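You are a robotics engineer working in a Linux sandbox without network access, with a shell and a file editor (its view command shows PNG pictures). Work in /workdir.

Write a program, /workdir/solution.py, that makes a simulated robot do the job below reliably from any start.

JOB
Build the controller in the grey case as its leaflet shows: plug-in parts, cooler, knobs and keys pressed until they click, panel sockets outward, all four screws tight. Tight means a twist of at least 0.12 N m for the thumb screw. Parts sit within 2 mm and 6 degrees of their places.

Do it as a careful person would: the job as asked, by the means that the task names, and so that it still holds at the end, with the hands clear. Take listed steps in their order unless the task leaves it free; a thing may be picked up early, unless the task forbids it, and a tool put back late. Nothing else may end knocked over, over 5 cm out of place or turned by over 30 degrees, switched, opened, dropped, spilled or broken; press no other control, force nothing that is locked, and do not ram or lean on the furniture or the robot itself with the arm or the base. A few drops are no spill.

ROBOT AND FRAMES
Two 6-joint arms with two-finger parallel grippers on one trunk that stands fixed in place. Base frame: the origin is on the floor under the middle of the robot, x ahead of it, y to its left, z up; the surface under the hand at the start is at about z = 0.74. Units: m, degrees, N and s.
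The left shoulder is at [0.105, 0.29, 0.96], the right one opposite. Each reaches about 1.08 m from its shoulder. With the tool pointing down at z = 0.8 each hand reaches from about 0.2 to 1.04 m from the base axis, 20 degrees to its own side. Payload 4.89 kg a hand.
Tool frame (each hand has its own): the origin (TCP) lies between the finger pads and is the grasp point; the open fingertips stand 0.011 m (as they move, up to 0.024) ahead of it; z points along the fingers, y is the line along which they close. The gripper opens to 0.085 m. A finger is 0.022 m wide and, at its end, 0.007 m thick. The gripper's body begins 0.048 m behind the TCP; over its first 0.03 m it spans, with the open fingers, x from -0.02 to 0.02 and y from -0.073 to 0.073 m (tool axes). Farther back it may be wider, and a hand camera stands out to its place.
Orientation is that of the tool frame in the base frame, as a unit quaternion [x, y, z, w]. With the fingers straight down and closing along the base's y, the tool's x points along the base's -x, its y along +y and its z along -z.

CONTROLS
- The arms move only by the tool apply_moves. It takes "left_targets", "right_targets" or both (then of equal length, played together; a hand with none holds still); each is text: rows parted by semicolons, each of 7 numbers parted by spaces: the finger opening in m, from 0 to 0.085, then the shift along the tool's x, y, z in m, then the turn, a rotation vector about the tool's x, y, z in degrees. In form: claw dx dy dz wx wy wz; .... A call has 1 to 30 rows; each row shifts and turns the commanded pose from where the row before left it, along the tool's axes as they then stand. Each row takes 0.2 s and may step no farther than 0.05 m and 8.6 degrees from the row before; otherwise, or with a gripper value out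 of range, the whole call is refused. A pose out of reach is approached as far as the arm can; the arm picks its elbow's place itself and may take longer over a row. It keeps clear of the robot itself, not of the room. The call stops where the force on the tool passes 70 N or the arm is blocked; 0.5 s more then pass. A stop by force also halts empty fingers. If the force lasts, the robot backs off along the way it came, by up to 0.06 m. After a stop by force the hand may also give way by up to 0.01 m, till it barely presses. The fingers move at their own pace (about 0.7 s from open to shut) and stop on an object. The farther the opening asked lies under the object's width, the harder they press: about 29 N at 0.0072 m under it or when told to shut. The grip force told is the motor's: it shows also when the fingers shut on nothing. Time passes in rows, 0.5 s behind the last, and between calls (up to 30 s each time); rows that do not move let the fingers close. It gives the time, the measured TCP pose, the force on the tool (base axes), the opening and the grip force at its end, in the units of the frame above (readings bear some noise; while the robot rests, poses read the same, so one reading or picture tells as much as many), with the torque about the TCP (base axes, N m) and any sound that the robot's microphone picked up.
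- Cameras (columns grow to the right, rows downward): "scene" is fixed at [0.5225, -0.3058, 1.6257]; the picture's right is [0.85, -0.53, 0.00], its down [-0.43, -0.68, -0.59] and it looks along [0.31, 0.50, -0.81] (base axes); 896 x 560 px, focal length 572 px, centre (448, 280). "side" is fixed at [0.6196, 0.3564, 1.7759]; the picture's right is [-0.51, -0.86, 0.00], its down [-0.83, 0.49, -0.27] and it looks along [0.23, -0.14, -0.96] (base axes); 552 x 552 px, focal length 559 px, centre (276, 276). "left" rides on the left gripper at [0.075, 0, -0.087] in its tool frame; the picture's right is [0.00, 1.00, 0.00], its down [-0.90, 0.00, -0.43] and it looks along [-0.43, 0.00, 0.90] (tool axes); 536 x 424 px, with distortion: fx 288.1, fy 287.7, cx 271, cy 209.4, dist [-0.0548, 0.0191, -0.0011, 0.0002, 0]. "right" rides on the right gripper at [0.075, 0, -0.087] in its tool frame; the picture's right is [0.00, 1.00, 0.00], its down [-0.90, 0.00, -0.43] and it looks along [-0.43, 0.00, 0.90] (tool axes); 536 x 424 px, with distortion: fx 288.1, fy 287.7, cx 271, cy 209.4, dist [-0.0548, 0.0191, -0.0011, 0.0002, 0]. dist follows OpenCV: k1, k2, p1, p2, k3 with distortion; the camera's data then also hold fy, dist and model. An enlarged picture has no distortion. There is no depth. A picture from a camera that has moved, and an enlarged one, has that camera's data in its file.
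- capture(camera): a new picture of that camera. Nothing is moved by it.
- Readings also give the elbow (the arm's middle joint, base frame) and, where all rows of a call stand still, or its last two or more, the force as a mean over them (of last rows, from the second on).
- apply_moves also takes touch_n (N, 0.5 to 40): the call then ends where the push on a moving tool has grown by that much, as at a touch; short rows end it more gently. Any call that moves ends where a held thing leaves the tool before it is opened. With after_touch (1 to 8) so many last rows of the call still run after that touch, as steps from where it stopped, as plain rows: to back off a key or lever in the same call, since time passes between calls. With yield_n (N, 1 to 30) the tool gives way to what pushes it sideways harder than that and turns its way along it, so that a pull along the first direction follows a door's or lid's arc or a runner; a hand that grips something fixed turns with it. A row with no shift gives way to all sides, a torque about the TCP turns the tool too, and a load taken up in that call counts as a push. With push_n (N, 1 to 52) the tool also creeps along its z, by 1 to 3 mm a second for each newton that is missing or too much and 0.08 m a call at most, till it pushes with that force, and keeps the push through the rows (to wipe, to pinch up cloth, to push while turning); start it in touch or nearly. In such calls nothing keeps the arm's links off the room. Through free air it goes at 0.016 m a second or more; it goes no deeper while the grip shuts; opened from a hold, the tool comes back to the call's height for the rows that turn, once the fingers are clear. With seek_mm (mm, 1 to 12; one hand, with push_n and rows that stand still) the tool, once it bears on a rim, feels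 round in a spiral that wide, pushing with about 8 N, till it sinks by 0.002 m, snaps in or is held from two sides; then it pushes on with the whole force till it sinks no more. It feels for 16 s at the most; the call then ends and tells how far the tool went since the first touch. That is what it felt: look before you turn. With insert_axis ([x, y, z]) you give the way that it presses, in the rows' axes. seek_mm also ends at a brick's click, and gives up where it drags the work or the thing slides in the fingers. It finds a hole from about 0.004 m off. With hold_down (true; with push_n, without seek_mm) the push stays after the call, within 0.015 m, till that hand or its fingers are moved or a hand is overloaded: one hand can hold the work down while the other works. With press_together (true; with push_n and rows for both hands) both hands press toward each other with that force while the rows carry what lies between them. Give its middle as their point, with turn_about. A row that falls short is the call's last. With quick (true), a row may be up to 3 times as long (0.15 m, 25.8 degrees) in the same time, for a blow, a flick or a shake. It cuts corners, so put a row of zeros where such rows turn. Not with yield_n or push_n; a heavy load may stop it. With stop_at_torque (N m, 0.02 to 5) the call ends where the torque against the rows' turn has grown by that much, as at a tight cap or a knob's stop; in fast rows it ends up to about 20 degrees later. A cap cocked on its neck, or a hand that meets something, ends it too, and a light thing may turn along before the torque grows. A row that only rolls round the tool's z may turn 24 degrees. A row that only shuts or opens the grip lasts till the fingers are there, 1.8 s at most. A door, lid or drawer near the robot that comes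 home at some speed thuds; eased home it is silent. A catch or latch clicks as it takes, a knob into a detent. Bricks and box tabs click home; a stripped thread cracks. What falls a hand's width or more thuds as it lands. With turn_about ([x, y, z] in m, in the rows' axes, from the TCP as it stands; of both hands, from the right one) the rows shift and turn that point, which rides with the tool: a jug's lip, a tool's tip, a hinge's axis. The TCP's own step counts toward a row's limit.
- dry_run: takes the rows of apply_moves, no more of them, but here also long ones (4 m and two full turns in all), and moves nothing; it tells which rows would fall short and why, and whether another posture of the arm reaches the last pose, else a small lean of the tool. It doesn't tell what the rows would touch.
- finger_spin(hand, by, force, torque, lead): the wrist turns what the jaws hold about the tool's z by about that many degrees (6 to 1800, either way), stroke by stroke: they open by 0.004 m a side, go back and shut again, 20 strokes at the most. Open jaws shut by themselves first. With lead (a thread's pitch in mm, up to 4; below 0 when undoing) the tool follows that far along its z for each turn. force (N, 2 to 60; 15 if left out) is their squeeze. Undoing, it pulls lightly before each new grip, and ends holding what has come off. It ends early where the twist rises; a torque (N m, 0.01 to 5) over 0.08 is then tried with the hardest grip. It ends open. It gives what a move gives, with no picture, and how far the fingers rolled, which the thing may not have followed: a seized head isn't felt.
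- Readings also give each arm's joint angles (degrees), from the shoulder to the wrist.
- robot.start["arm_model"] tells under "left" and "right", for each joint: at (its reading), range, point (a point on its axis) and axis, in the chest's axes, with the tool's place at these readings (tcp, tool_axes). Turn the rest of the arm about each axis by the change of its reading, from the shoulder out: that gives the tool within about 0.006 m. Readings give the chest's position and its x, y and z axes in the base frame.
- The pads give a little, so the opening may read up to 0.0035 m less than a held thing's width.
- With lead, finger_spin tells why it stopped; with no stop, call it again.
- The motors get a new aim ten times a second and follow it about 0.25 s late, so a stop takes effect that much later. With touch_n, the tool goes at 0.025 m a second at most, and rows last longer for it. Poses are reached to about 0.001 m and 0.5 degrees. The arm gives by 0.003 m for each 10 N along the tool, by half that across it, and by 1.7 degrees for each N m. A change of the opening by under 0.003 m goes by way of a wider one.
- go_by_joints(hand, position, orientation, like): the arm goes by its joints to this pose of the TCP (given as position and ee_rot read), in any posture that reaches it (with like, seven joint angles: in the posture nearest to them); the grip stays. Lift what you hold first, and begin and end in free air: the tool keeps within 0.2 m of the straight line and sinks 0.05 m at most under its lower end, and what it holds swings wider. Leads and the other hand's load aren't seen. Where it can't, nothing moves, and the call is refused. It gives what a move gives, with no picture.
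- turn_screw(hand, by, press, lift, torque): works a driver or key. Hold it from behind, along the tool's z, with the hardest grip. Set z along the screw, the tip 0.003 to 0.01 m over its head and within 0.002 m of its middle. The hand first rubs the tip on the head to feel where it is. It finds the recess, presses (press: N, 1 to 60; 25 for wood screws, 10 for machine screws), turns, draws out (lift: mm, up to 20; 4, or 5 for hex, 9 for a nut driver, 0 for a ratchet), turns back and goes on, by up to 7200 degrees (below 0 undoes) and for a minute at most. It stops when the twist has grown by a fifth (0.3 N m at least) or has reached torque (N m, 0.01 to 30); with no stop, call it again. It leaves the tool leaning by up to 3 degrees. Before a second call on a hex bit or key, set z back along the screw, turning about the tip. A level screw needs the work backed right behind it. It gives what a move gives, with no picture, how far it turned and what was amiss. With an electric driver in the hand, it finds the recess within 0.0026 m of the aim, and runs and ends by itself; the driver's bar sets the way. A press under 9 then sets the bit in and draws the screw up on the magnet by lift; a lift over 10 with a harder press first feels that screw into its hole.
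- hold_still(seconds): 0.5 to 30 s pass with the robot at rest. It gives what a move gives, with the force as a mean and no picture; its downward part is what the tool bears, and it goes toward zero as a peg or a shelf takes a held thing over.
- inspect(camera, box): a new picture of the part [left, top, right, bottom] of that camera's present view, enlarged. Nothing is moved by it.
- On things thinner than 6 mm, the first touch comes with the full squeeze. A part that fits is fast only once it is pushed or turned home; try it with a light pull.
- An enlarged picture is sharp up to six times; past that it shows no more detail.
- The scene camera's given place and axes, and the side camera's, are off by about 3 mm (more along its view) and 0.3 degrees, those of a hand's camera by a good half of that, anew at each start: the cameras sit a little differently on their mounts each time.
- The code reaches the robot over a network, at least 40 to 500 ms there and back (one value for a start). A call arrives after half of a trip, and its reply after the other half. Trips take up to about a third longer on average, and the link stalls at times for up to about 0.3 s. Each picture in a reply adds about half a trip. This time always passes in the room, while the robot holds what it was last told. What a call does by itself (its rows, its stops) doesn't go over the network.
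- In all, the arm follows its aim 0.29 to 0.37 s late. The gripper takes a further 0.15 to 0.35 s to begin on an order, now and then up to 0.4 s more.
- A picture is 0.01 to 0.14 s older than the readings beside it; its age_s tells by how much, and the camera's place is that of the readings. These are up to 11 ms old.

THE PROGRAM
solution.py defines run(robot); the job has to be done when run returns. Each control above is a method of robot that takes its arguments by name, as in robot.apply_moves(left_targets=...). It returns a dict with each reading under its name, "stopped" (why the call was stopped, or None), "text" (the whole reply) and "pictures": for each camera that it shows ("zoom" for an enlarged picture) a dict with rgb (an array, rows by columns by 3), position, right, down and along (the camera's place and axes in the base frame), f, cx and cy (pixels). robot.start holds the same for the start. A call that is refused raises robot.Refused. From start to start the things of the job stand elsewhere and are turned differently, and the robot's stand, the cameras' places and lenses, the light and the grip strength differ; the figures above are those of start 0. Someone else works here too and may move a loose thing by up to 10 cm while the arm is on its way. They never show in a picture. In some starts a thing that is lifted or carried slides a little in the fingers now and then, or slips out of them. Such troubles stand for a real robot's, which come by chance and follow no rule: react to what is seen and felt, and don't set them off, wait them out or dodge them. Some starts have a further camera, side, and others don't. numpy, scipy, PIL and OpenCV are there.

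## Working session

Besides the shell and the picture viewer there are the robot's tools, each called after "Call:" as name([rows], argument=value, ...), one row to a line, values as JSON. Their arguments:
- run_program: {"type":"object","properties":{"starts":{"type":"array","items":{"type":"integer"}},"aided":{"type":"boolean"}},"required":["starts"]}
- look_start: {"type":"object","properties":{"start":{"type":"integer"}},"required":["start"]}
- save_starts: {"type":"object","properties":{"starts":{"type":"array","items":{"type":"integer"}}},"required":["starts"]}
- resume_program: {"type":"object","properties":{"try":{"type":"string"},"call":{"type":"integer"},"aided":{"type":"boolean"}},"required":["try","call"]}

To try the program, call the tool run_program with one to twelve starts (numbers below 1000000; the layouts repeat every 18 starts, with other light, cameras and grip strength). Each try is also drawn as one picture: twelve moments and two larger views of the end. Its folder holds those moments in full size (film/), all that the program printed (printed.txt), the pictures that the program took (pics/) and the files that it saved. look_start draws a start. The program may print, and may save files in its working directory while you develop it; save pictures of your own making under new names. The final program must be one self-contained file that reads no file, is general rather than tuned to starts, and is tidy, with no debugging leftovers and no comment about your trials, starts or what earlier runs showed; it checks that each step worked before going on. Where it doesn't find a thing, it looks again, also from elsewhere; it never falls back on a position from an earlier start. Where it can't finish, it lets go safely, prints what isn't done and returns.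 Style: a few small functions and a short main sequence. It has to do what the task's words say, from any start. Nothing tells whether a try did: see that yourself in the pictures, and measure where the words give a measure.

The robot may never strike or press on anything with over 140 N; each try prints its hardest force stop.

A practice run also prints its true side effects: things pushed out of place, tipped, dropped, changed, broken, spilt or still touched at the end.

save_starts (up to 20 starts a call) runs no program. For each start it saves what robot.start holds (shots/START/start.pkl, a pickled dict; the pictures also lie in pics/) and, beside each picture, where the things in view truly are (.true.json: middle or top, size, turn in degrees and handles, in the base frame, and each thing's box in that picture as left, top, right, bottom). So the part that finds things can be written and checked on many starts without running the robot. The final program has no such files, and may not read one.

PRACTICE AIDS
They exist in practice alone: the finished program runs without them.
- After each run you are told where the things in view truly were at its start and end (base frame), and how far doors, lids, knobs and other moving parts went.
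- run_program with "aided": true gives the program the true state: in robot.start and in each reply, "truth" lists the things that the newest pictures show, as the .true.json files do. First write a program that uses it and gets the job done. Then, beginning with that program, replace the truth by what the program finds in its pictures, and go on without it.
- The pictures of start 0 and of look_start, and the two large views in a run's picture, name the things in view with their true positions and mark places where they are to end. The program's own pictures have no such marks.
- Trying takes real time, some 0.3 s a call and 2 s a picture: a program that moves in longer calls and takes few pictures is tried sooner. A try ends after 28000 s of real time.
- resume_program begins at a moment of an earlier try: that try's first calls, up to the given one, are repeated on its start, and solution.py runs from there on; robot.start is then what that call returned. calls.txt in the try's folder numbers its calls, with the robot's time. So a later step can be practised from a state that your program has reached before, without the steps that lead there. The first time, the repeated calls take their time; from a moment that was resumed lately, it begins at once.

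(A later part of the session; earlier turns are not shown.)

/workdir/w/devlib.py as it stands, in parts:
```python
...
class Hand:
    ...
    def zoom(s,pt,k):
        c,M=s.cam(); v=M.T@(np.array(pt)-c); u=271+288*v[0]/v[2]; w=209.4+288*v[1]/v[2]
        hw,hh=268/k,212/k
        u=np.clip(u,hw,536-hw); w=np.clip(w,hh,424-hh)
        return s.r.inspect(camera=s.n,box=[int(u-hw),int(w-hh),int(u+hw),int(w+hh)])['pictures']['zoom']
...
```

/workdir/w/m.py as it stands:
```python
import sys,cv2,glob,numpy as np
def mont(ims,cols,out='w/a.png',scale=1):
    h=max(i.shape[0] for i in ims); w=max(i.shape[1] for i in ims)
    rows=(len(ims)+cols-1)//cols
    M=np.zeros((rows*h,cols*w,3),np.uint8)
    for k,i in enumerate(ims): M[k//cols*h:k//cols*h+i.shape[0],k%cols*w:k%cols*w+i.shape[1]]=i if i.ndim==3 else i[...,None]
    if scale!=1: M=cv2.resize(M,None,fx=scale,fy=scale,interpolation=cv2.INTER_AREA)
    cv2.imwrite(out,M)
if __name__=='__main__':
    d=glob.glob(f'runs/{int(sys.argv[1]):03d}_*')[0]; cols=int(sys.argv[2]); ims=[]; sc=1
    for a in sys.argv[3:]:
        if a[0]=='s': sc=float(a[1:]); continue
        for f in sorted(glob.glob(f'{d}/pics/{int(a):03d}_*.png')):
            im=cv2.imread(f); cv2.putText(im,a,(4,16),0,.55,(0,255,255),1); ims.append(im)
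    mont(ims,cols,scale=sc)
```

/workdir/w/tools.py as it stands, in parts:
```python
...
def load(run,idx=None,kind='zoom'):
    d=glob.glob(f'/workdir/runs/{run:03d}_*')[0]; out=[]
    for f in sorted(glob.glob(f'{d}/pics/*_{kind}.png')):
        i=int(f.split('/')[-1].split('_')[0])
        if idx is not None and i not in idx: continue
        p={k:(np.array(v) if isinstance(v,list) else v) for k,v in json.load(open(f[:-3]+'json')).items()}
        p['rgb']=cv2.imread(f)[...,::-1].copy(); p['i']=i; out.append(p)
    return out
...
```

View /workdir/w/a.png

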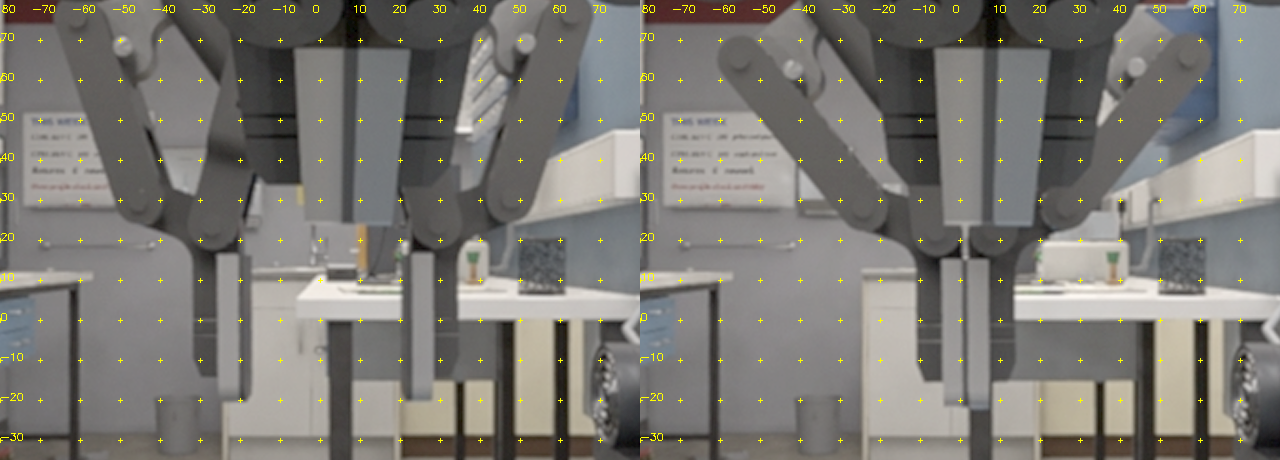

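```bash
mkdir -p /workdir/s; cd /workdir; cat > s/a_base.py <<'E'
"""Builds the controller in the grey case as its leaflet shows.

Lengths are in mm, angles in degrees, poses are 4 x 4 matrices. Each thing has its own frame:
x to the right, y to the back, z up. The left hand builds; the right one helps to slide things.
"""
import itertools
from dataclasses import dataclass, field

import cv2
import numpy as np
from numpy.linalg import inv, norm
from scipy.optimize import least_squares
from scipy.spatial.transform import Rotation

TABLE = 740
SHOULDER = np.array([60, 420, 960])
DOWN = np.diag([-1.0, 1, -1, 1])


class Trouble(Exception):
    """A step did not work."""


# ---------------------------------------------------------------- poses

def frame(x=0, y=0, z=0, yaw=0, pitch=0, roll=0):
    pose = np.eye(4)
    pose[:3, :3] = Rotation.from_euler('ZYX', [yaw, pitch, roll], degrees=True).as_matrix()
    pose[:3, 3] = x, y, z
    return pose


def twist(step):
    """The pose of a shift and a rotation vector."""
    pose = np.eye(4)
    pose[:3, :3] = Rotation.from_rotvec(step[3:], degrees=True).as_matrix()
    pose[:3, 3] = step[:3]
    return pose


def between(a, b):
    """The shift and the rotation vector from pose a to pose b, in a's axes."""
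    step = inv(a) @ b
    return np.r_[step[:3, 3], Rotation.from_matrix(step[:3, :3]).as_rotvec(degrees=True)]


def carried(pose, points):
    return np.asarray(points, float) @ pose[:3, :3].T + pose[:3, 3]


def heading(pose):
    return np.degrees(np.arctan2(pose[1, 0], pose[0, 0]))


def raised(pose, by):
    return frame(z=by) @ pose


def tool(x, y, z, yaw=0, lean=0):
    """A tool pose with the fingers down; they point along the heading yaw by the lean."""
    return frame(x, y, z, yaw, -lean) @ DOWN


def tip(gap):
    """How far the fingertips stand ahead of the TCP."""
    return np.interp(gap, [0, 20, 40, 60, 85], [24.6, 24.7, 23.1, 19.6, 11.7])


# ---------------------------------------------------------------- arms

class Hand:
    """One arm: its commanded pose (aim), its measured pose (at) and its fingers."""

    def __init__(self, robot, side):
        self.robot, self.side = robot, side
        self.read(robot.start)
        self.aim, self.opening = self.at, min(self.gap, 85)

    def read(self, reply):
        self.at = frame(*np.multiply(reply[self.side + '_position'], 1000))
        self.at[:3, :3] = Rotation.from_quat(reply[self.side + '_ee_rot']).as_matrix()
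        self.force = np.array(reply[self.side + '_ft_force'])
        self.gap = reply[self.side + '_finger_gap'] * 1000
        self.stopped, self.text = reply.get('stopped'), reply.get('text', '')

    def path(self, goals, step):
        """The poses, one a row, along straight lines through the goals."""
        poses = [self.aim]
        for goal in goals:
            start, way = poses[-1], between(poses[-1], goal)
            n = int(max(norm(way[:3]) / step, norm(way[3:]) / 8)) + 1
            poses += [start @ twist(way * i / n) for i in range(1, n + 1)]
        return poses[1:]

    def rows(self, poses):
        steps = [between(a, b) for a, b in zip([self.aim, *poses], poses)]
        return '; '.join(' '.join(f'{v:.6f}' for v in [self.opening / 1000, *s[:3] / 1000, *s[3:]]) for s in steps)

    def arrive(self, reply, goal):
        """Takes the readings and keeps the aim in step with them."""
        self.read(reply)
        miss = between(goal, self.at)
        if self.stopped or (norm(self.force) < 3 and (norm(miss[:3]) > 2 or norm(miss[3:]) > 0.6)):
            self.aim = self.at
        else:
            self.aim = goal @ twist(miss * (0.25 if norm(self.force) < 3 else 0))

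    def move(self, *goals, opening=None, step=40, rest=0, **options):
        """Goes through the goals; tells whether it got to the end."""
        self.opening = self.opening if opening is None else opening
        poses = self.path(goals or [self.aim], step)
        return play({self: poses + poses[-1:] * rest}, **options)


def play(paths, **options):
    """Plays one path for each hand, together."""
    n = max(map(len, paths.values()))
    paths = {hand: poses + poses[-1:] * (n - len(poses)) for hand, poses in paths.items()}
    for i in range(0, n, 30):
        rows = {hand.side + '_targets': hand.rows(poses[i:i + 30]) for hand, poses in paths.items()}
        reply = next(iter(paths)).robot.apply_moves(**rows, **options)
        for hand, poses in paths.items():
            hand.arrive(reply, poses[:i + 30][-1])
        if reply['stopped']:
            return False
    return True
E
cat > w/dev.py <<'E'

# ---- dev helpers
import time, pickle
def truth(r,name,i=0):
    t=[x for x in r['truth'] if x['name']==name][i]
    return frame(t['centre'][0]*1e3,t['centre'][1]*1e3,TABLE,t['yaw'])
def say(H,tag=''):
    extra=[l for l in H.text.split('\n') if not l.startswith(('left_','right_','time','chest','left joints','right joints'))]
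    np.set_printoptions(precision=2,suppress=True,linewidth=200)
    print(f"{tag} p={H.at[:3,3].round(1)} miss={between(H.aim,H.at).round(1)} f={H.force} gap={H.gap:.1f}",*[e[:220] for e in extra])
E
cat > w/t10.py <<'E'
MOUNT=frame(75,0,-87)@np.array([[0,-.9027,-.4302,0],[1,0,0,0],[0,-.4302,.9027,0],[0,0,0,1]])
def viewpose(pt,yaw,lean,dist):
    T=tool(0,0,0,yaw,lean); C=T@MOUNT
    return frame(*(np.array(pt)-dist*C[:3,2]-C[:3,3]))@T
def run(robot):
    L=Hand(robot,'left'); Q=Hand(robot,'right'); st=robot.start
    def shot(k=1,v=209,u=271): 
        w,h=268/k,212/k; u=np.clip(u,w,536-w); v=np.clip(v,h,424-h)
        robot.inspect(camera='left',box=[int(u-w),int(v-h),int(u+w),int(v+h)])
    Q.move(tool(400,-500,1050))
    for y in(450,180,-60): L.move(tool(700,y,1130,0,3),opening=0,rest=2); shot()
    C=truth(st,'controller cover'); 
    for yaw in(0,70): L.move(viewpose(carried(C,[0,0,20]),heading(C)+90+yaw,0,230),rest=2); shot(1.5,170)
    B=truth(st,'main board'); L.move(tool(680,300,980))
    for yaw,lean,d in((-90,15,230),(0,-10,200),(90,15,230),(150,-5,260)): L.move(viewpose(carried(B,[0,0,20]),yaw,lean,d),rest=2); shot(1.5,170)
    L.move(tool(700,430,950))
    P=truth(st,'power brick')
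    for x,y,yaw,lean in((0,0,90,0),(-48,0,180,0),(0,54,90,5),(30,-58,90,0)):
        L.move(P@tool(x,y,95,yaw,lean),opening=36,rest=2); shot(2,190)
    K=truth(st,'controller case')
    for yaw,lean in((90,5),(0,0)): L.move(viewpose(carried(K,[0,0,20]),heading(K)+yaw,lean,240),rest=2); shot(1.4,170)
    R=truth(st,'input panel')
    L.move(viewpose(carried(R,[0,0,20]),-20,15,250),rest=2); shot(1.4,170)
    if abs(B[1,3]-396)<2:
        for yaw in(20,160):
            L.move(raised(L.aim,40),viewpose(carried(P,[-10,54,25]),heading(P)+yaw,15,190),rest=2)
            for u in(210,271,330): shot(5,209,u)
        L.move(raised(L.aim,40),viewpose(carried(B,[0,31,22]),heading(B)+90,-20,170),rest=2); shot(3.5)
        L.move(viewpose(carried(B,[0,31,22]),heading(B)+0,-10,170),rest=2); shot(3.5)
        L.move(tool(800,150,950,0,50),rest=2); shot(1)
        for u in(150,240,330,420):
            for v in(120,190,260): shot(5,v,u)
E
cat s/a_base.py w/dev.py w/t10.py > solution.py
```

```text
(no output)
```

Call:
run_program(starts=[6,12,1,4,10,17], aided=true)

```text
start 6: the program ran to its end; ended at 88 s after 61 calls; force stops 0; side effects: none; picture: runs/013_start6/film.png
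truly, at the start (base frame, m): controller case middle [0.897, 0.179, 0.764], turned -65.0 degrees; main board middle [0.664, 0.396, 0.78], turned -83.0 degrees; case fan middle [0.941, 0.431, 0.763], turned -72.0 degrees; input panel middle [0.943, -0.089, 0.764], turned -97.0 degrees; output panel middle [0.987, -0.094, 0.764], turned -97.0 degrees; controller cover middle [0.754, -0.094, 0.764], turned -87.0 degrees; plug-in relay middle [0.859, 0.505, 0.761], turned 18.0 degrees; power brick middle [0.875, 0.46, 0.759], turned -72.0 degrees; radio card middle [0.911, 0.522, 0.761], turned -72.0 degrees; input card middle [0.926, 0.477, 0.761], turned 108.0 degrees; backup battery middle [0.89, 0.414, 0.762], turned -72.0 degrees; processor cooler middle [0.808, 0.477, 0.764], turned -72.0 degrees; key cap middle [0.824, 0.428, 0.759], turned -72.0 degrees; key cap middle [0.836, 0.392, 0.759], turned -72.0 degrees; thumb screw middle [0.905, 0.003, 0.754], turned -97.0 degrees; thumb screw middle [0.901, -0.03, 0.754], turned -97.0 degrees
truly, at the end (base frame, m): controller case middle [0.897, 0.179, 0.764], turned -65.0 degrees; main board middle [0.664, 0.396, 0.78], turned -83.0 degrees; case fan middle [0.941, 0.431, 0.763], turned -72.0 degrees; input panel middle [0.943, -0.089, 0.764], turned -97.0 degrees; output panel middle [0.987, -0.094, 0.764], turned -97.0 degrees; controller cover middle [0.754, -0.094, 0.764], turned -87.0 degrees; plug-in relay middle [0.859, 0.505, 0.761], turned 18.0 degrees; power brick middle [0.875, 0.46, 0.759], turned -72.0 degrees; radio card middle [0.911, 0.522, 0.761], turned -72.0 degrees; input card middle [0.926, 0.477, 0.761], turned 108.0 degrees; backup battery middle [0.89, 0.414, 0.762], turned -72.0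 degrees; processor cooler middle [0.808, 0.477, 0.764], turned -72.0 degrees; key cap middle [0.824, 0.428, 0.759], turned -72.0 degrees; key cap middle [0.836, 0.392, 0.759], turned -72.0 degrees; thumb screw middle [0.905, 0.003, 0.754], turned -97.0 degrees; thumb screw middle [0.901, -0.03, 0.754], turned -97.0 degrees

start 12: the program ran to its end; ended at 61 s after 35 calls; force stops 0; side effects: none; picture: runs/013_start12/film.png
truly, at the start (base frame, m): controller case middle [0.864, 0.181, 0.764], turned -83.0 degrees; main board middle [0.674, 0.379, 0.78], turned -84.0 degrees; case fan middle [0.92, 0.341, 0.763], turned -106.0 degrees; input panel middle [0.923, -0.101, 0.764], turned -87.0 degrees; output panel middle [0.967, -0.099, 0.764], turned -87.0 degrees; controller cover middle [0.686, -0.071, 0.764], turned -111.0 degrees; plug-in relay middle [0.895, 0.448, 0.761], turned -16.0 degrees; power brick middle [0.881, 0.402, 0.759], turned -106.0 degrees; radio card middle [0.947, 0.433, 0.761], turned -106.0 degrees; input card middle [0.933, 0.387, 0.761], turned 74.0 degrees; backup battery middle [0.868, 0.356, 0.762], turned -106.0 degrees; processor cooler middle [0.837, 0.455, 0.764], turned -106.0 degrees; key cap middle [0.822, 0.405, 0.759], turned -106.0 degrees; key cap middle [0.811, 0.369, 0.759], turned -106.0 degrees; thumb screw middle [0.87, -0.016, 0.754], turned -87.0 degrees; thumb screw middle [0.871, -0.05, 0.754], turned -87.0 degrees
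truly, at the end (base frame, m): controller case middle [0.864, 0.181, 0.764], turned -83.0 degrees; main board middle [0.674, 0.379, 0.78], turned -84.0 degrees; case fan middle [0.92, 0.341, 0.763], turned -106.0 degrees; input panel middle [0.923, -0.101, 0.764], turned -87.0 degrees; output panel middle [0.967, -0.099, 0.764], turned -87.0 degrees; controller cover middle [0.686, -0.071, 0.764], turned -111.0 degrees; plug-in relay middle [0.895, 0.448, 0.761], turned -16.0 degrees; power brick middle [0.881, 0.402, 0.759], turned -106.0 degrees; radio card middle [0.947, 0.433, 0.761], turned -106.0 degrees; input card middle [0.933, 0.387, 0.761], turned 74.0 degrees; backup battery middle [0.868, 0.356, 0.762], turned -106.0 degrees; processor cooler middle [0.837, 0.455, 0.764], turned -106.0 degrees; key cap middle [0.822, 0.405, 0.759], turned -106.0 degrees; key cap middle [0.811, 0.369, 0.759], turned -106.0 degrees; thumb screw middle [0.87, -0.016, 0.754], turned -87.0 degrees; thumb screw middle [0.871, -0.05, 0.754], turned -87.0 degrees

start 1: the program ran to its end; ended at 66 s after 35 calls; force stops 0; side effects: none; picture: runs/013_start1/film.png
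truly, at the start (base frame, m): controller case middle [0.808, 0.203, 0.764], turned -74.0 degrees; main board middle [0.701, 0.454, 0.78], turned -101.0 degrees; case fan middle [0.973, 0.428, 0.763], turned -70.0 degrees; input panel middle [0.889, -0.043, 0.764], turned -91.0 degrees; output panel middle [0.933, -0.043, 0.764], turned -91.0 degrees; controller cover middle [0.687, -0.07, 0.764], turned -79.0 degrees; plug-in relay middle [0.889, 0.5, 0.761], turned 20.0 degrees; power brick middle [0.906, 0.455, 0.759], turned -70.0 degrees; radio card middle [0.94, 0.518, 0.761], turned -70.0 degrees; input card middle [0.956, 0.473, 0.761], turned 110.0 degrees; backup battery middle [0.922, 0.41, 0.762], turned -70.0 degrees; processor cooler middle [0.838, 0.47, 0.764], turned -70.0 degrees; key cap middle [0.856, 0.422, 0.759], turned -70.0 degrees; key cap middle [0.869, 0.386, 0.759], turned -70.0 degrees; thumb screw middle [0.841, 0.045, 0.754], turned -91.0 degrees; thumb screw middle [0.841, 0.011, 0.754], turned -91.0 degrees
truly, at the end (base frame, m): controller case middle [0.808, 0.203, 0.764], turned -74.0 degrees; main board middle [0.701, 0.454, 0.78], turned -101.0 degrees; case fan middle [0.973, 0.428, 0.763], turned -70.0 degrees; input panel middle [0.889, -0.043, 0.764], turned -91.0 degrees; output panel middle [0.933, -0.043, 0.764], turned -91.0 degrees; controller cover middle [0.687, -0.07, 0.764], turned -79.0 degrees; plug-in relay middle [0.889, 0.5, 0.761], turned 20.0 degrees; power brick middle [0.906, 0.455, 0.759], turned -70.0 degrees; radio card middle [0.94, 0.518, 0.761], turned -70.0 degrees; input card middle [0.956, 0.473, 0.761], turned 110.0 degrees; backup battery middle [0.922, 0.41, 0.762], turned -70.0 degrees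; processor cooler middle [0.838, 0.47, 0.764], turned -70.0 degrees; key cap middle [0.856, 0.422, 0.759], turned -70.0 degrees; key cap middle [0.869, 0.386, 0.759], turned -70.0 degrees; thumb screw middle [0.841, 0.045, 0.754], turned -91.0 degrees; thumb screw middle [0.841, 0.011, 0.754], turned -91.0 degrees

start 4: the program ran to its end; ended at 60 s after 35 calls; force stops 0; side effects: none; picture: runs/013_start4/film.png
truly, at the start (base frame, m): controller case middle [0.816, 0.204, 0.764], turned -95.0 degrees; main board middle [0.67, 0.447, 0.78], turned -78.0 degrees; case fan middle [0.964, 0.394, 0.763], turned -103.0 degrees; input panel middle [0.925, -0.04, 0.764], turned -79.0 degrees; output panel middle [0.968, -0.031, 0.764], turned -79.0 degrees; controller cover middle [0.704, -0.088, 0.764], turned -75.0 degrees; plug-in relay middle [0.933, 0.5, 0.761], turned -13.0 degrees; power brick middle [0.923, 0.453, 0.759], turned -103.0 degrees; radio card middle [0.986, 0.488, 0.761], turned -103.0 degrees; input card middle [0.975, 0.441, 0.761], turned 77.0 degrees; backup battery middle [0.912, 0.406, 0.762], turned -103.0 degrees; processor cooler middle [0.875, 0.503, 0.764], turned -103.0 degrees; key cap middle [0.863, 0.452, 0.759], turned -103.0 degrees; key cap middle [0.854, 0.415, 0.759], turned -103.0 degrees; thumb screw middle [0.86, 0.036, 0.754], turned -79.0 degrees; thumb screw middle [0.867, 0.003, 0.754], turned -79.0 degrees
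truly, at the end (base frame, m): controller case middle [0.816, 0.204, 0.764], turned -95.0 degrees; main board middle [0.67, 0.447, 0.78], turned -78.0 degrees; case fan middle [0.964, 0.394, 0.763], turned -103.0 degrees; input panel middle [0.925, -0.04, 0.764], turned -79.0 degrees; output panel middle [0.968, -0.031, 0.764], turned -79.0 degrees; controller cover middle [0.704, -0.088, 0.764], turned -75.0 degrees; plug-in relay middle [0.933, 0.5, 0.761], turned -13.0 degrees; power brick middle [0.923, 0.453, 0.759], turned -103.0 degrees; radio card middle [0.986, 0.488, 0.761], turned -103.0 degrees; input card middle [0.975, 0.441, 0.761], turned 77.0 degrees; backup battery middle [0.912, 0.406, 0.762], turned -103.0 degrees; processor cooler middle [0.875, 0.503, 0.764], turned -103.0 degrees; key cap middle [0.863, 0.452, 0.759], turned -103.0 degrees; key cap middle [0.854, 0.415, 0.759], turned -103.0 degrees; thumb screw middle [0.86, 0.036, 0.754], turned -79.0 degrees; thumb screw middle [0.867, 0.003, 0.754], turned -79.0 degrees

start 10: the program ran to its end; ended at 59 s after 35 calls; force stops 0; side effects: none; picture: runs/013_start10/film.png
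truly, at the start (base frame, m): controller case middle [0.884, 0.19, 0.764], turned -78.0 degrees; main board middle [0.687, 0.387, 0.78], turned -110.0 degrees; case fan middle [0.943, 0.391, 0.763], turned -87.0 degrees; input panel middle [0.905, -0.089, 0.764], turned -107.0 degrees; output panel middle [0.946, -0.101, 0.764], turned -107.0 degrees; controller cover middle [0.696, -0.05, 0.764], turned -82.0 degrees; plug-in relay middle [0.884, 0.484, 0.761], turned 3.0 degrees; power brick middle [0.887, 0.436, 0.759], turned -87.0 degrees; radio card middle [0.938, 0.487, 0.761], turned -87.0 degrees; input card middle [0.941, 0.439, 0.761], turned 93.0 degrees; backup battery middle [0.89, 0.388, 0.762], turned -87.0 degrees; processor cooler middle [0.827, 0.47, 0.764], turned -87.0 degrees; key cap middle [0.83, 0.418, 0.759], turned -87.0 degrees; key cap middle [0.832, 0.38, 0.759], turned -87.0 degrees; thumb screw middle [0.883, 0.009, 0.754], turned -107.0 degrees; thumb screw middle [0.873, -0.024, 0.754], turned -107.0 degrees
truly, at the end (base frame, m): controller case middle [0.884, 0.19, 0.764], turned -78.0 degrees; main board middle [0.687, 0.387, 0.78], turned -110.0 degrees; case fan middle [0.943, 0.391, 0.763], turned -87.0 degrees; input panel middle [0.905, -0.089, 0.764], turned -107.0 degrees; output panel middle [0.946, -0.101, 0.764], turned -107.0 degrees; controller cover middle [0.696, -0.05, 0.764], turned -82.0 degrees; plug-in relay middle [0.884, 0.484, 0.761], turned 3.0 degrees; power brick middle [0.887, 0.436, 0.759], turned -87.0 degrees; radio card middle [0.938, 0.487, 0.761], turned -87.0 degrees; input card middle [0.941, 0.439, 0.761], turned 93.0 degrees; backup battery middle [0.89, 0.388, 0.762], turned -87.0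 degrees; processor cooler middle [0.827, 0.47, 0.764], turned -87.0 degrees; key cap middle [0.83, 0.418, 0.759], turned -87.0 degrees; key cap middle [0.832, 0.38, 0.759], turned -87.0 degrees; thumb screw middle [0.883, 0.009, 0.754], turned -107.0 degrees; thumb screw middle [0.873, -0.024, 0.754], turned -107.0 degrees

start 17: the program ran to its end; ended at 74 s after 35 calls; force stops 0; side effects: none; picture: runs/013_start17/film.png
truly, at the start (base frame, m): controller case middle [0.851, 0.182, 0.764], turned -112.0 degrees; main board middle [0.711, 0.428, 0.78], turned -78.0 degrees; case fan middle [0.97, 0.371, 0.763], turned -95.0 degrees; input panel middle [0.909, -0.095, 0.764], turned -89.0 degrees; output panel middle [0.953, -0.094, 0.764], turned -89.0 degrees; controller cover middle [0.7, -0.086, 0.764], turned -91.0 degrees; plug-in relay middle [0.924, 0.471, 0.761], turned -5.0 degrees; power brick middle [0.92, 0.423, 0.759], turned -95.0 degrees; radio card middle [0.978, 0.467, 0.761], turned -95.0 degrees; input card middle [0.974, 0.419, 0.761], turned 85.0 degrees; backup battery middle [0.916, 0.375, 0.762], turned -95.0 degrees; processor cooler middle [0.866, 0.466, 0.764], turned -95.0 degrees; key cap middle [0.861, 0.414, 0.759], turned -95.0 degrees; key cap middle [0.858, 0.376, 0.759], turned -95.0 degrees; thumb screw middle [0.859, -0.008, 0.754], turned -89.0 degrees; thumb screw middle [0.859, -0.042, 0.754], turned -89.0 degrees
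truly, at the end (base frame, m): controller case middle [0.851, 0.182, 0.764], turned -112.0 degrees; main board middle [0.711, 0.428, 0.78], turned -78.0 degrees; case fan middle [0.97, 0.371, 0.763], turned -95.0 degrees; input panel middle [0.909, -0.095, 0.764], turned -89.0 degrees; output panel middle [0.953, -0.094, 0.764], turned -89.0 degrees; controller cover middle [0.7, -0.086, 0.764], turned -91.0 degrees; plug-in relay middle [0.924, 0.471, 0.761], turned -5.0 degrees; power brick middle [0.92, 0.423, 0.759], turned -95.0 degrees; radio card middle [0.978, 0.467, 0.761], turned -95.0 degrees; input card middle [0.974, 0.419, 0.761], turned 85.0 degrees; backup battery middle [0.916, 0.375, 0.762], turned -95.0 degrees; processor cooler middle [0.866, 0.466, 0.764], turned -95.0 degrees; key cap middle [0.861, 0.414, 0.759], turned -95.0 degrees; key cap middle [0.858, 0.376, 0.759], turned -95.0 degrees; thumb screw middle [0.859, -0.008, 0.754], turned -89.0 degrees; thumb screw middle [0.859, -0.042, 0.754], turned -89.0 degrees
```

```bash
cd /workdir; for d in runs/013_*; do mkdir -p w/keep/$(basename $d); cp $d/pics/*zoom* w/keep/$(basename $d)/; done; ls w/keep/013_start6 | grep png | tr '\n' ' '; python3 - <<'E'
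import glob,cv2,sys
sys.path.insert(0,'w')
from m import mont
f=sorted(glob.glob('runs/013_start6/pics/*zoom.png'))
mont([cv2.imread(x) for x in f[:16]],4,scale=.8)
mont([cv2.imread(x) for x in f[16:24]],4,'w/b.png',scale=.8)
mont([cv2.imread(x) for x in f[25:]],4,'w/c.png',scale=.8)
E
```

```text
004_zoom.png 006_zoom.png 009_zoom.png 011_zoom.png 014_zoom.png 018_zoom.png 020_zoom.png 023_zoom.png 025_zoom.png 029_zoom.png 032_zoom.png 034_zoom.png 037_zoom.png 039_zoom.png 042_zoom.png 044_zoom.png 047_zoom.png 048_zoom.png 049_zoom.png 052_zoom.png 053_zoom.png 054_zoom.png 056_zoom.png 059_zoom.png 061_zoom.png 062_zoom.png 063_zoom.png 064_zoom.png 065_zoom.png 067_zoom.png 068_zoom.png 069_zoom.png 070_zoom.png 071_zoom.png 072_zoom.png 073_zoom.png 074_zoom.png 
```

View /workdir/w/a.png

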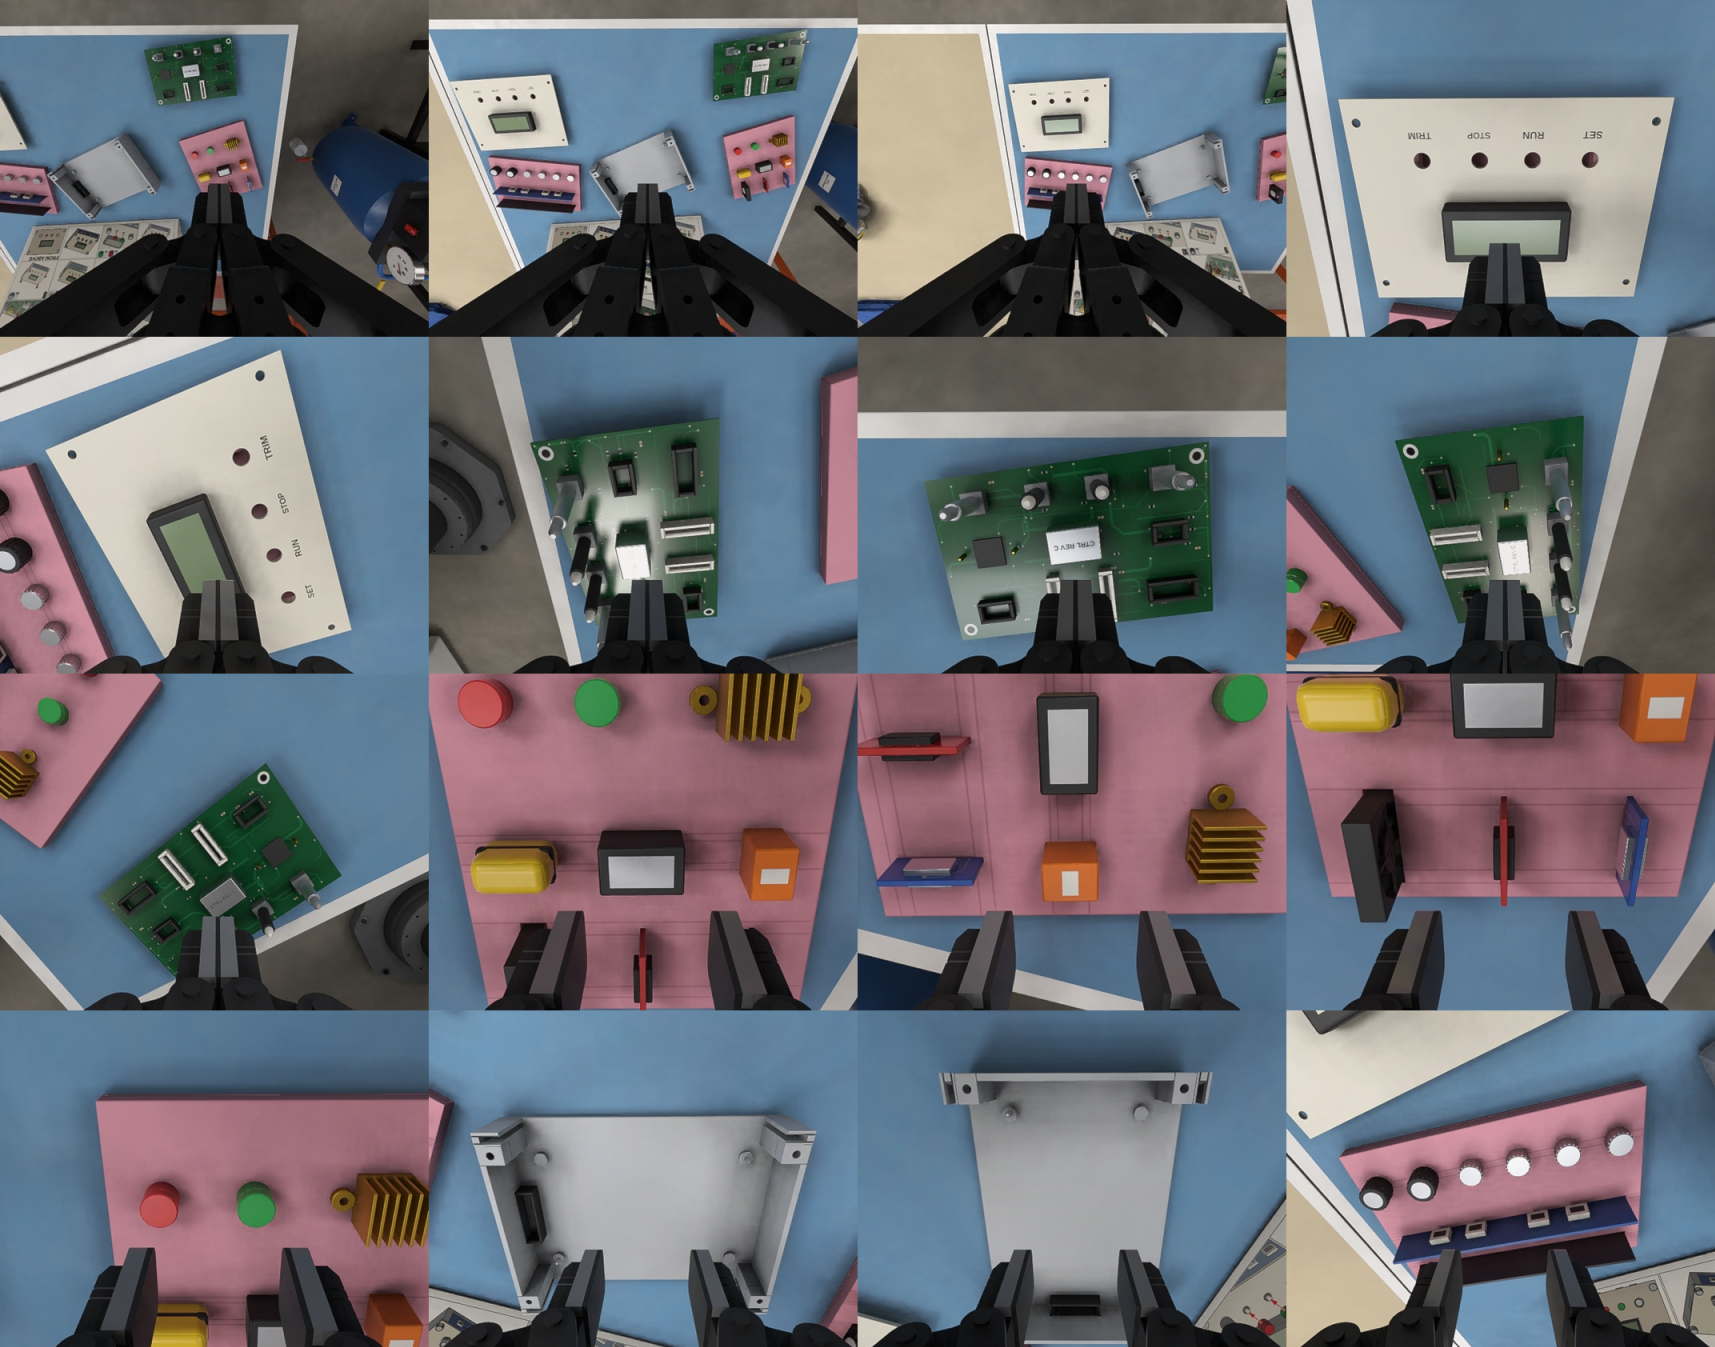

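View /workdir/w/b.png

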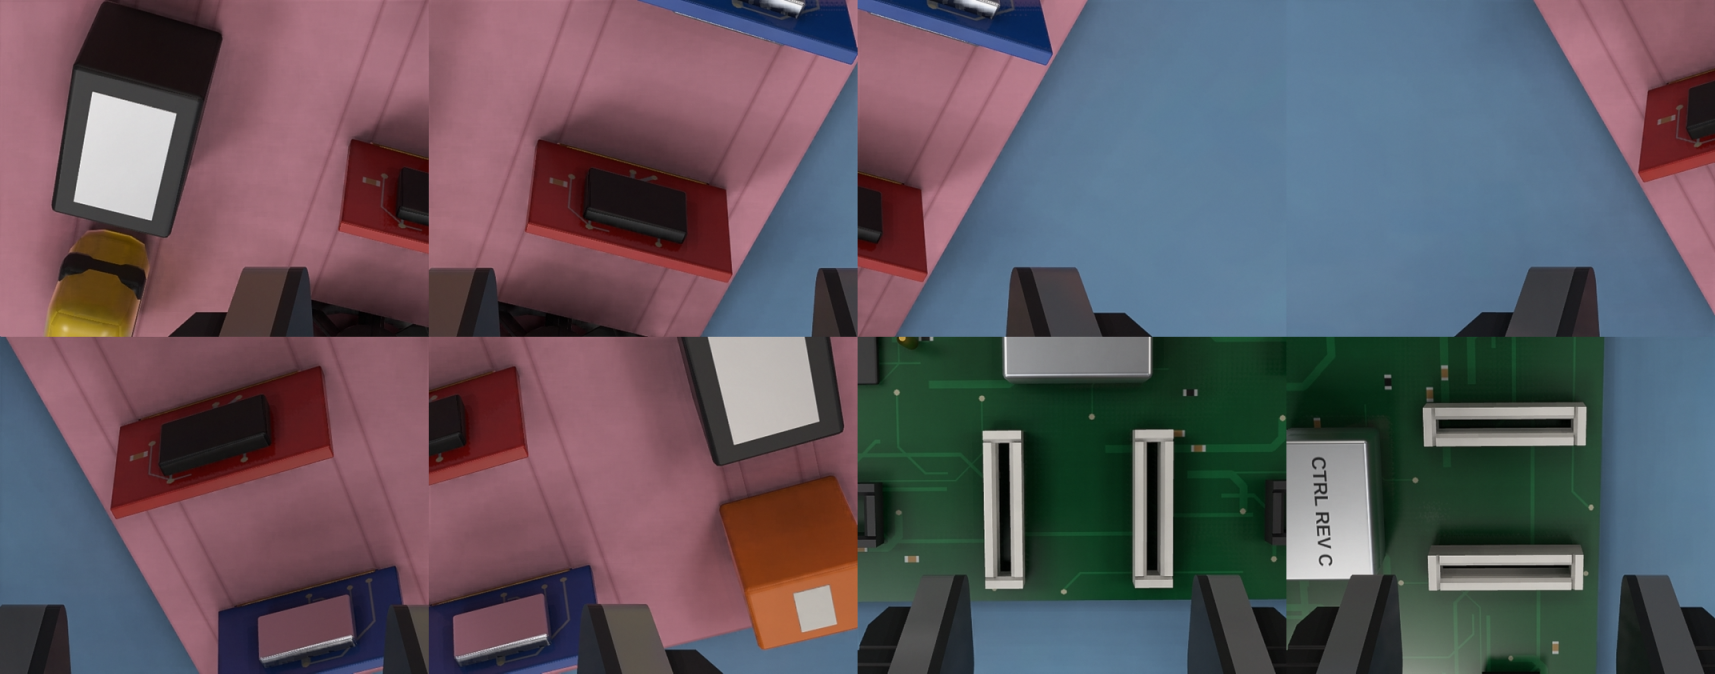

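View /workdir/w/c.png

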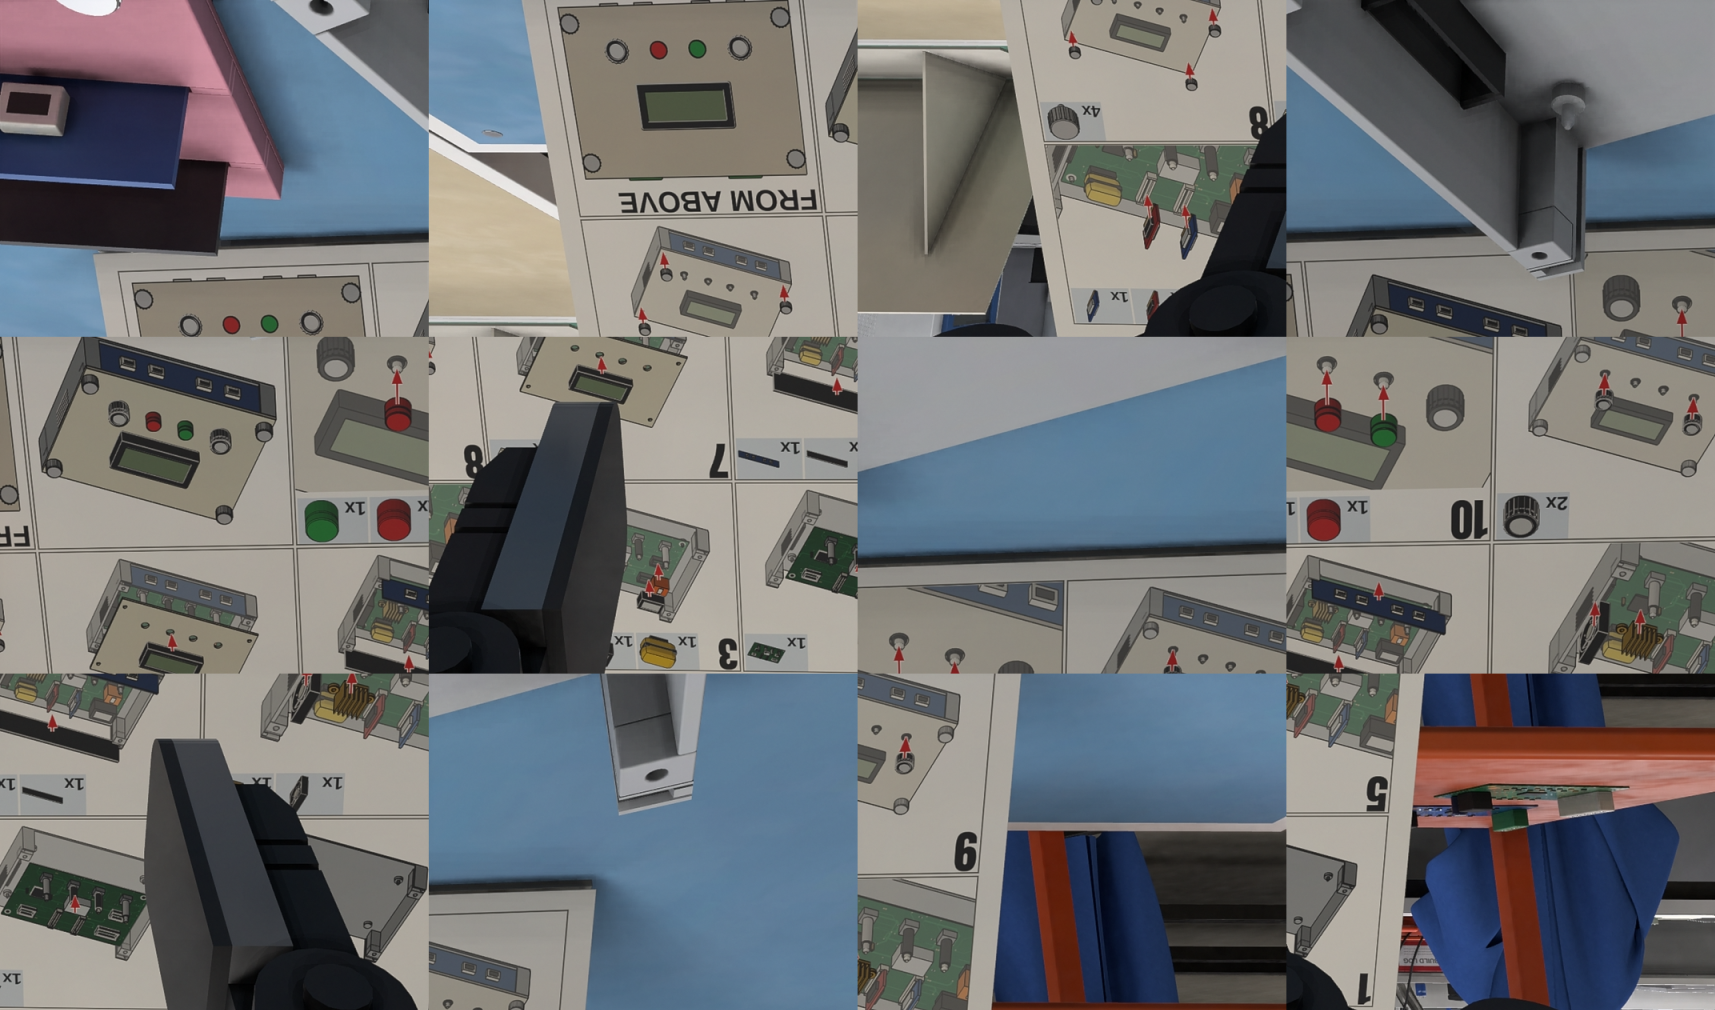

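```bash
cd /workdir; cat w/fp.py w/fr.py w/fc.py; python3 - <<'E'
import json
T=json.load(open('shots/6/pics/000_side.true.json'))['things']
for t in T: print(t['name'],t['centre'][2],t.get('size'),t.get('handles'))
print(open('w/keep/013_start6/011_zoom.json').read())
E
```

```text
from pfit import *
P=[p for p in load(5) if 26<=p['i']<=59]
D=dict(d0=0.41,d1=1.36,d2=0.29,d3=0.13,d4=-0.14,d5=0.13,fs=-0.62)
o=np.array([903,453,740.]);yaw=-70
T={'co':(836,468),'kg':(854,419),'kr':(867,384),'re':(887,498),'br':(903,453),'ba':(920,408),'cb':(937,516),'cr':(954,471),'fa':(971,426)}
par=dict(X=902.8,Y=453.3,Z=740,yaw=-70,**D)
for k,v in T.items():
    l=Rz(-yaw)@[v[0]-903,v[1]-453,0]; par[k+'x'],par[k+'y']=l[:2]
par.update(rew=16,reh=21,rez=36,rlw=9,rlh=6,brw=32,brh=20,brz=32,blw=24,blh=14,kr=7.5,kz=26,cw=2.5,cl=36,cz=35,faz=43,cow=22,coh=22,coz=35,cof=1.2,er=4.5,ez=16.5,ei=1.5,ed=16,ft=13.5,baz=38,baw=22,bah=8,bdz=27,bdw=29,bdh=15.5,fw=10,fl=40)
def model(q):
    q=A(q);E=[];B=[]
    def box(x,y,w,h,z0,z1,vert=True):
        E.append(rect(x,y,z1,w,h)); B.append((x,y,w,h,z0,z1))
        if vert:
            for s in(1,-1):
                for t in(1,-1): E.append(seg((x+s*w/2,y+t*h/2,z0),(x+s*w/2,y+t*h/2,z1),5))
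    box(q.rex,q.rey,q.rew,q.reh,14,q.rez); E.append(rect(q.rex,q.rey,q.rez,q.rlw,q.rlh,pol=1))
    box(q.brx,q.bry,q.brw,q.brh,14,q.brz); E.append(rect(q.brx,q.bry,q.brz,q.blw,q.blh,pol=1))
    box(q.cbx,q.cby,q.cw,q.cl,14,q.cz); box(q.crx,q.cry,q.cw,q.cl,14,q.cz); box(q.fax,q.fay,q.fw,q.fl,14,q.faz)
    for k in('kg','kr'): E.append(ring(q[k+'x'],q[k+'y'],q.kz,q.kr,24))
    for i in range(6): E.append(rect(q.cox+(i-2.5)/5*(q.cow-q.cof),q.coy,q.coz,q.cof,q.coh,pol=1,sides=(1,3)))
    for s in(1,-1):
        E+=[ring(q.cox+s*q.ed,q.coy,q.ez,q.er),ring(q.cox+s*q.ed,q.coy,q.ez,q.ei,pol=-1)]
        for t in(1,-1): E.append(seg((q.cox+s*q.cow/2,q.coy+t*q.coh/2,16),(q.cox+s*q.cow/2,q.coy+t*q.coh/2,q.coz),5))
        E.append(seg((q.cox+s*q.cow/2,q.coy-10,q.ft+2),(q.cox+s*q.cow/2,q.coy+10,q.ft+2),5))
    B.append((q.cox,q.coy,q.cow,q.coh,14,q.coz-1))
    B.append((q.bax,q.bay,27,13,14,36))
    return [(np.vstack(E),np.array([q.X,q.Y,q.Z,q.yaw]),B)]
q,ims=pfit(P,model,par,fixed=['Z','X','Y',*D],rngs=(20,14,10,8,5,3,3),gmin=3)
k=sorted(ims); m=[ims[i] for i in k[:9]]
d=np.array([D['d%d'%i] for i in range(6)])
for i in(7,14):
    p=load(5,[i]); p[0]['f']*=.9938
    im=ortho(p,np.array([806.27,179.54,740]),-112.17,23,(65,115,-28,28),.132,d,5); m.append((np.clip(im/90,0,1)**.8*255).astype(np.uint8))
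mont(m,4,'a.png',.8)
from pfit import *
D=dict(d0=0.41,d1=1.36,d2=0.29,d3=0.13,d4=-0.14,d5=0.13,fs=-0.62)
P=[p for p in load(5) if p['i'] in(7,14,13,16)]
def model(q):
    q=A(q); E=[seg((q.x0,-20,q.z),(q.x0,20,q.z),20),seg((q.x1,-19,q.z),(q.x1,19,q.z),20),seg((q.x0,-20,5),(q.x0,20,5),20),seg((q.x2,-20,q.z),(q.x2,20,q.z),20),seg((q.x3,-19,q.z3),(q.x3,19,q.z3),20),seg((q.x4,-15,5),(q.x4,10,5),20)]
    for s in(1,-1): E+=[seg((85,s*q.y0,q.z),(95,s*q.y0,q.z)),seg((q.x0,s*q.y0,6),(q.x0,s*q.y0,18)),seg((86,s*q.y1,q.z),(94,s*q.y1,q.z))]
    return [(np.vstack(E),np.array([806.27,179.54,740,-112.17]),[(84.3,0,2.2,44,0,18)])]
q,ims=pfit(P,model,dict(x0=83.3,x1=84.7,x2=96,x3=85.5,z3=17.5,x4=95.8,z=19.5,y0=22.5,y1=21.2,**D),fixed=D,rngs=(5,4,3,3),gmin=1.5)
m=[(np.clip(ims[i]/120,0,1)**.7*255).astype(np.uint8) for i in(7,14)]
P=[p for p in load(5) if p['i']>=64]
def model(q):
    q=A(q);E=[rect(0,0,q.cz,200,148,20),rect(0,q.by,q.bz,q.gw,q.gh,12,pol=1),rect(0,q.by,q.cz,q.bw,q.bh,12,pol=-1),rect(0,q.by,q.bz,q.bw,q.bh,12,pol=-1)]
    for s in(1,-1):
        E+=[ring(s*92,t*60,q.cz,q.hr,pol=-1) for t in(1,-1)]+[ring(s*x,-36,q.cz,q.kr,pol=-1) for x in(17,54)]
    F=[];B=[]
    for i in range(4): F.append(ring(q['s%d'%i],q.sy,q.sz,q.sr,24))
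    for i in range(2): F.append(ring(q['k%d'%i],q.sy,q.kz,q.nr,24,pol=1))
    for y in(q.p0,q.p1): F.append(rect(0,y,45,187,q.pt,30)); B.append((0,y,187,2.5,0,45))
    F.append(rect(q.fx,q.fy,q.fz,q.fw,q.fh,30)); 
    return [(np.vstack(E),np.array([q.X,q.Y,740,q.yaw]),[(0,q.by,q.bw,q.bh,0,q.bz)]),(np.vstack(F),np.array([q.X2,q.Y2,740,q.yaw2]),B)]
par=dict(X=704,Y=-98,yaw=-79,X2=906.5,Y2=-78,yaw2=-87,cz=17,by=17,bz=34,gw=66,gh=20,bw=76,bh=32,hr=2.5,kr=5,s0=-87,s1=-53,s2=-19,s3=15,sy=-51,sz=25,sr=7.5,k0=49,k1=83,kz=28,nr=6.5,p0=0,p1=40,pt=2.5,fx=0,fy=-8,fz=13,fw=204,fh=130,d0=0,d1=0,d2=0,d3=0,d4=0,d5=0,fs=0)
q,ims=pfit(P,model,par,fixed=['p0','fs'],rngs=(30,20,14,10,8,5,3,3),gmin=3)
k=sorted(ims); mont(m+[ims[i] for i in k[:14]],4,'a.png',.7)
from pfit import *
P=[p for p in load(5) if p['i']<=22]
def model(q):
    q=A(q); E=[];B=[]
    for s in(1,-1):
        E+=[seg((s*100,-54,48),(s*100,54,48),20),seg((s*q.wi,-54,48),(s*q.wi,54,48),20),seg((-80,s*74,q.fz),(80,s*74,q.fz),20)]
        B+=[(s*98,0,4,148,0,48)]
        for t in(1,-1):
            E+=[ring(s*q.hx,t*q.hy,48,q.hr,pol=-1),ring(s*75,t*45,q.sz,q.sr)]
            E+=[seg((s*q.pi,t*56,48),(s*q.pi,t*66,48),5),seg((s*100,t*56,48),(s*100,t*66,48),5),seg((s*85,t*q.py,48),(s*96,t*q.py,48),5),seg((s*85,t*74,48),(s*99,t*74,48),5)]
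            E+=[seg((s*85,t*q.c1,48),(s*96,t*q.c1,48),5),seg((s*85,t*q.c2,48),(s*96,t*q.c2,48),5),seg((s*q.ce,t*69,48),(s*q.ce,t*71,48),3)]
            E+=[seg((s*q.pi,t*q.py,5),(s*q.pi,t*q.py,45),8),seg((s*q.pi,t*74,5),(s*q.pi,t*74,45),8),seg((s*q.pi,t*q.g1,8),(s*q.pi,t*q.g1,40),8),seg((s*q.pi,t*q.g2,8),(s*q.pi,t*q.g2,40),8)]
            B+=[(s*92,t*61,16,14,0,48),(s*92,t*73,16,2,0,48)]
        E+=[ring(s*75,s*45,q.tz,q.tr,10,pol=1)]
    E+=[rect(q.fx,q.fy,q.ft,q.fw,q.fl),rect(q.fx,q.fy,q.fz,q.fw,q.fl)]; B+=[(q.fx,q.fy,q.fw,q.fl,0,q.ft)]
    return [(np.vstack(E),np.array([q.X,q.Y,q.Z,q.yaw]),B)]
par=dict(X=805.8,Y=179.8,Z=740,yaw=-112.05,d0=0,d1=0,d2=-1,d3=0,d4=0,d5=0,fs=0,wi=96,fz=3,hx=92,hy=60.5,hr=2.4,sz=7.5,sr=5,pi=84,py=54.3,c1=67.5,c2=72.7,ce=96,g1=68.5,g2=71.5,tz=15,tr=.9,fx=89.5,fy=0,ft=17,fw=13,fl=44)
q,ims=pfit(P,model,par,fixed=['Z'],rngs=(20,14,10,8,5,3,3),gmin=3)
k=sorted(ims); mont([ims[i] for i in k],4,'a.png',.75)
controller case 0.764 [0.2, 0.148, 0.048] None
main board 0.78 [0.164, 0.104, 0.053] None
case fan 0.763 [0.01, 0.04, 0.04] None
input panel 0.764 [0.187, 0.007, 0.042] None
output panel 0.764 [0.187, 0.007, 0.042] None
controller cover 0.764 [0.2, 0.148, 0.02] None
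plug-in relay 0.761 [0.021, 0.016, 0.029] None
power brick 0.759 [0.032, 0.02, 0.025] None
radio card 0.761 [0.008, 0.036, 0.028] None
input card 0.761 [0.008, 0.036, 0.028] None
backup battery 0.762 [0.029, 0.015, 0.031] None
processor cooler 0.764 [0.042, 0.022, 0.022] None
key cap 0.759 [0.015, 0.015, 0.013] None
key cap 0.759 [0.015, 0.015, 0.013] None
thumb screw 0.754 [0.016, 0.016, 0.022] None
thumb screw 0.754 [0.016, 0.016, 0.022] None
{"position": [0.6566, -0.1024, 0.9669], "right": [-0.0567, 0.9984, 0.0043], "down": [0.9005, 0.0493, 0.432], "along": [0.4311, 0.0283, -0.9019], "f": 415.9, "cx": 268.9, "cy": 270.2, "age_s": 0.116}
```

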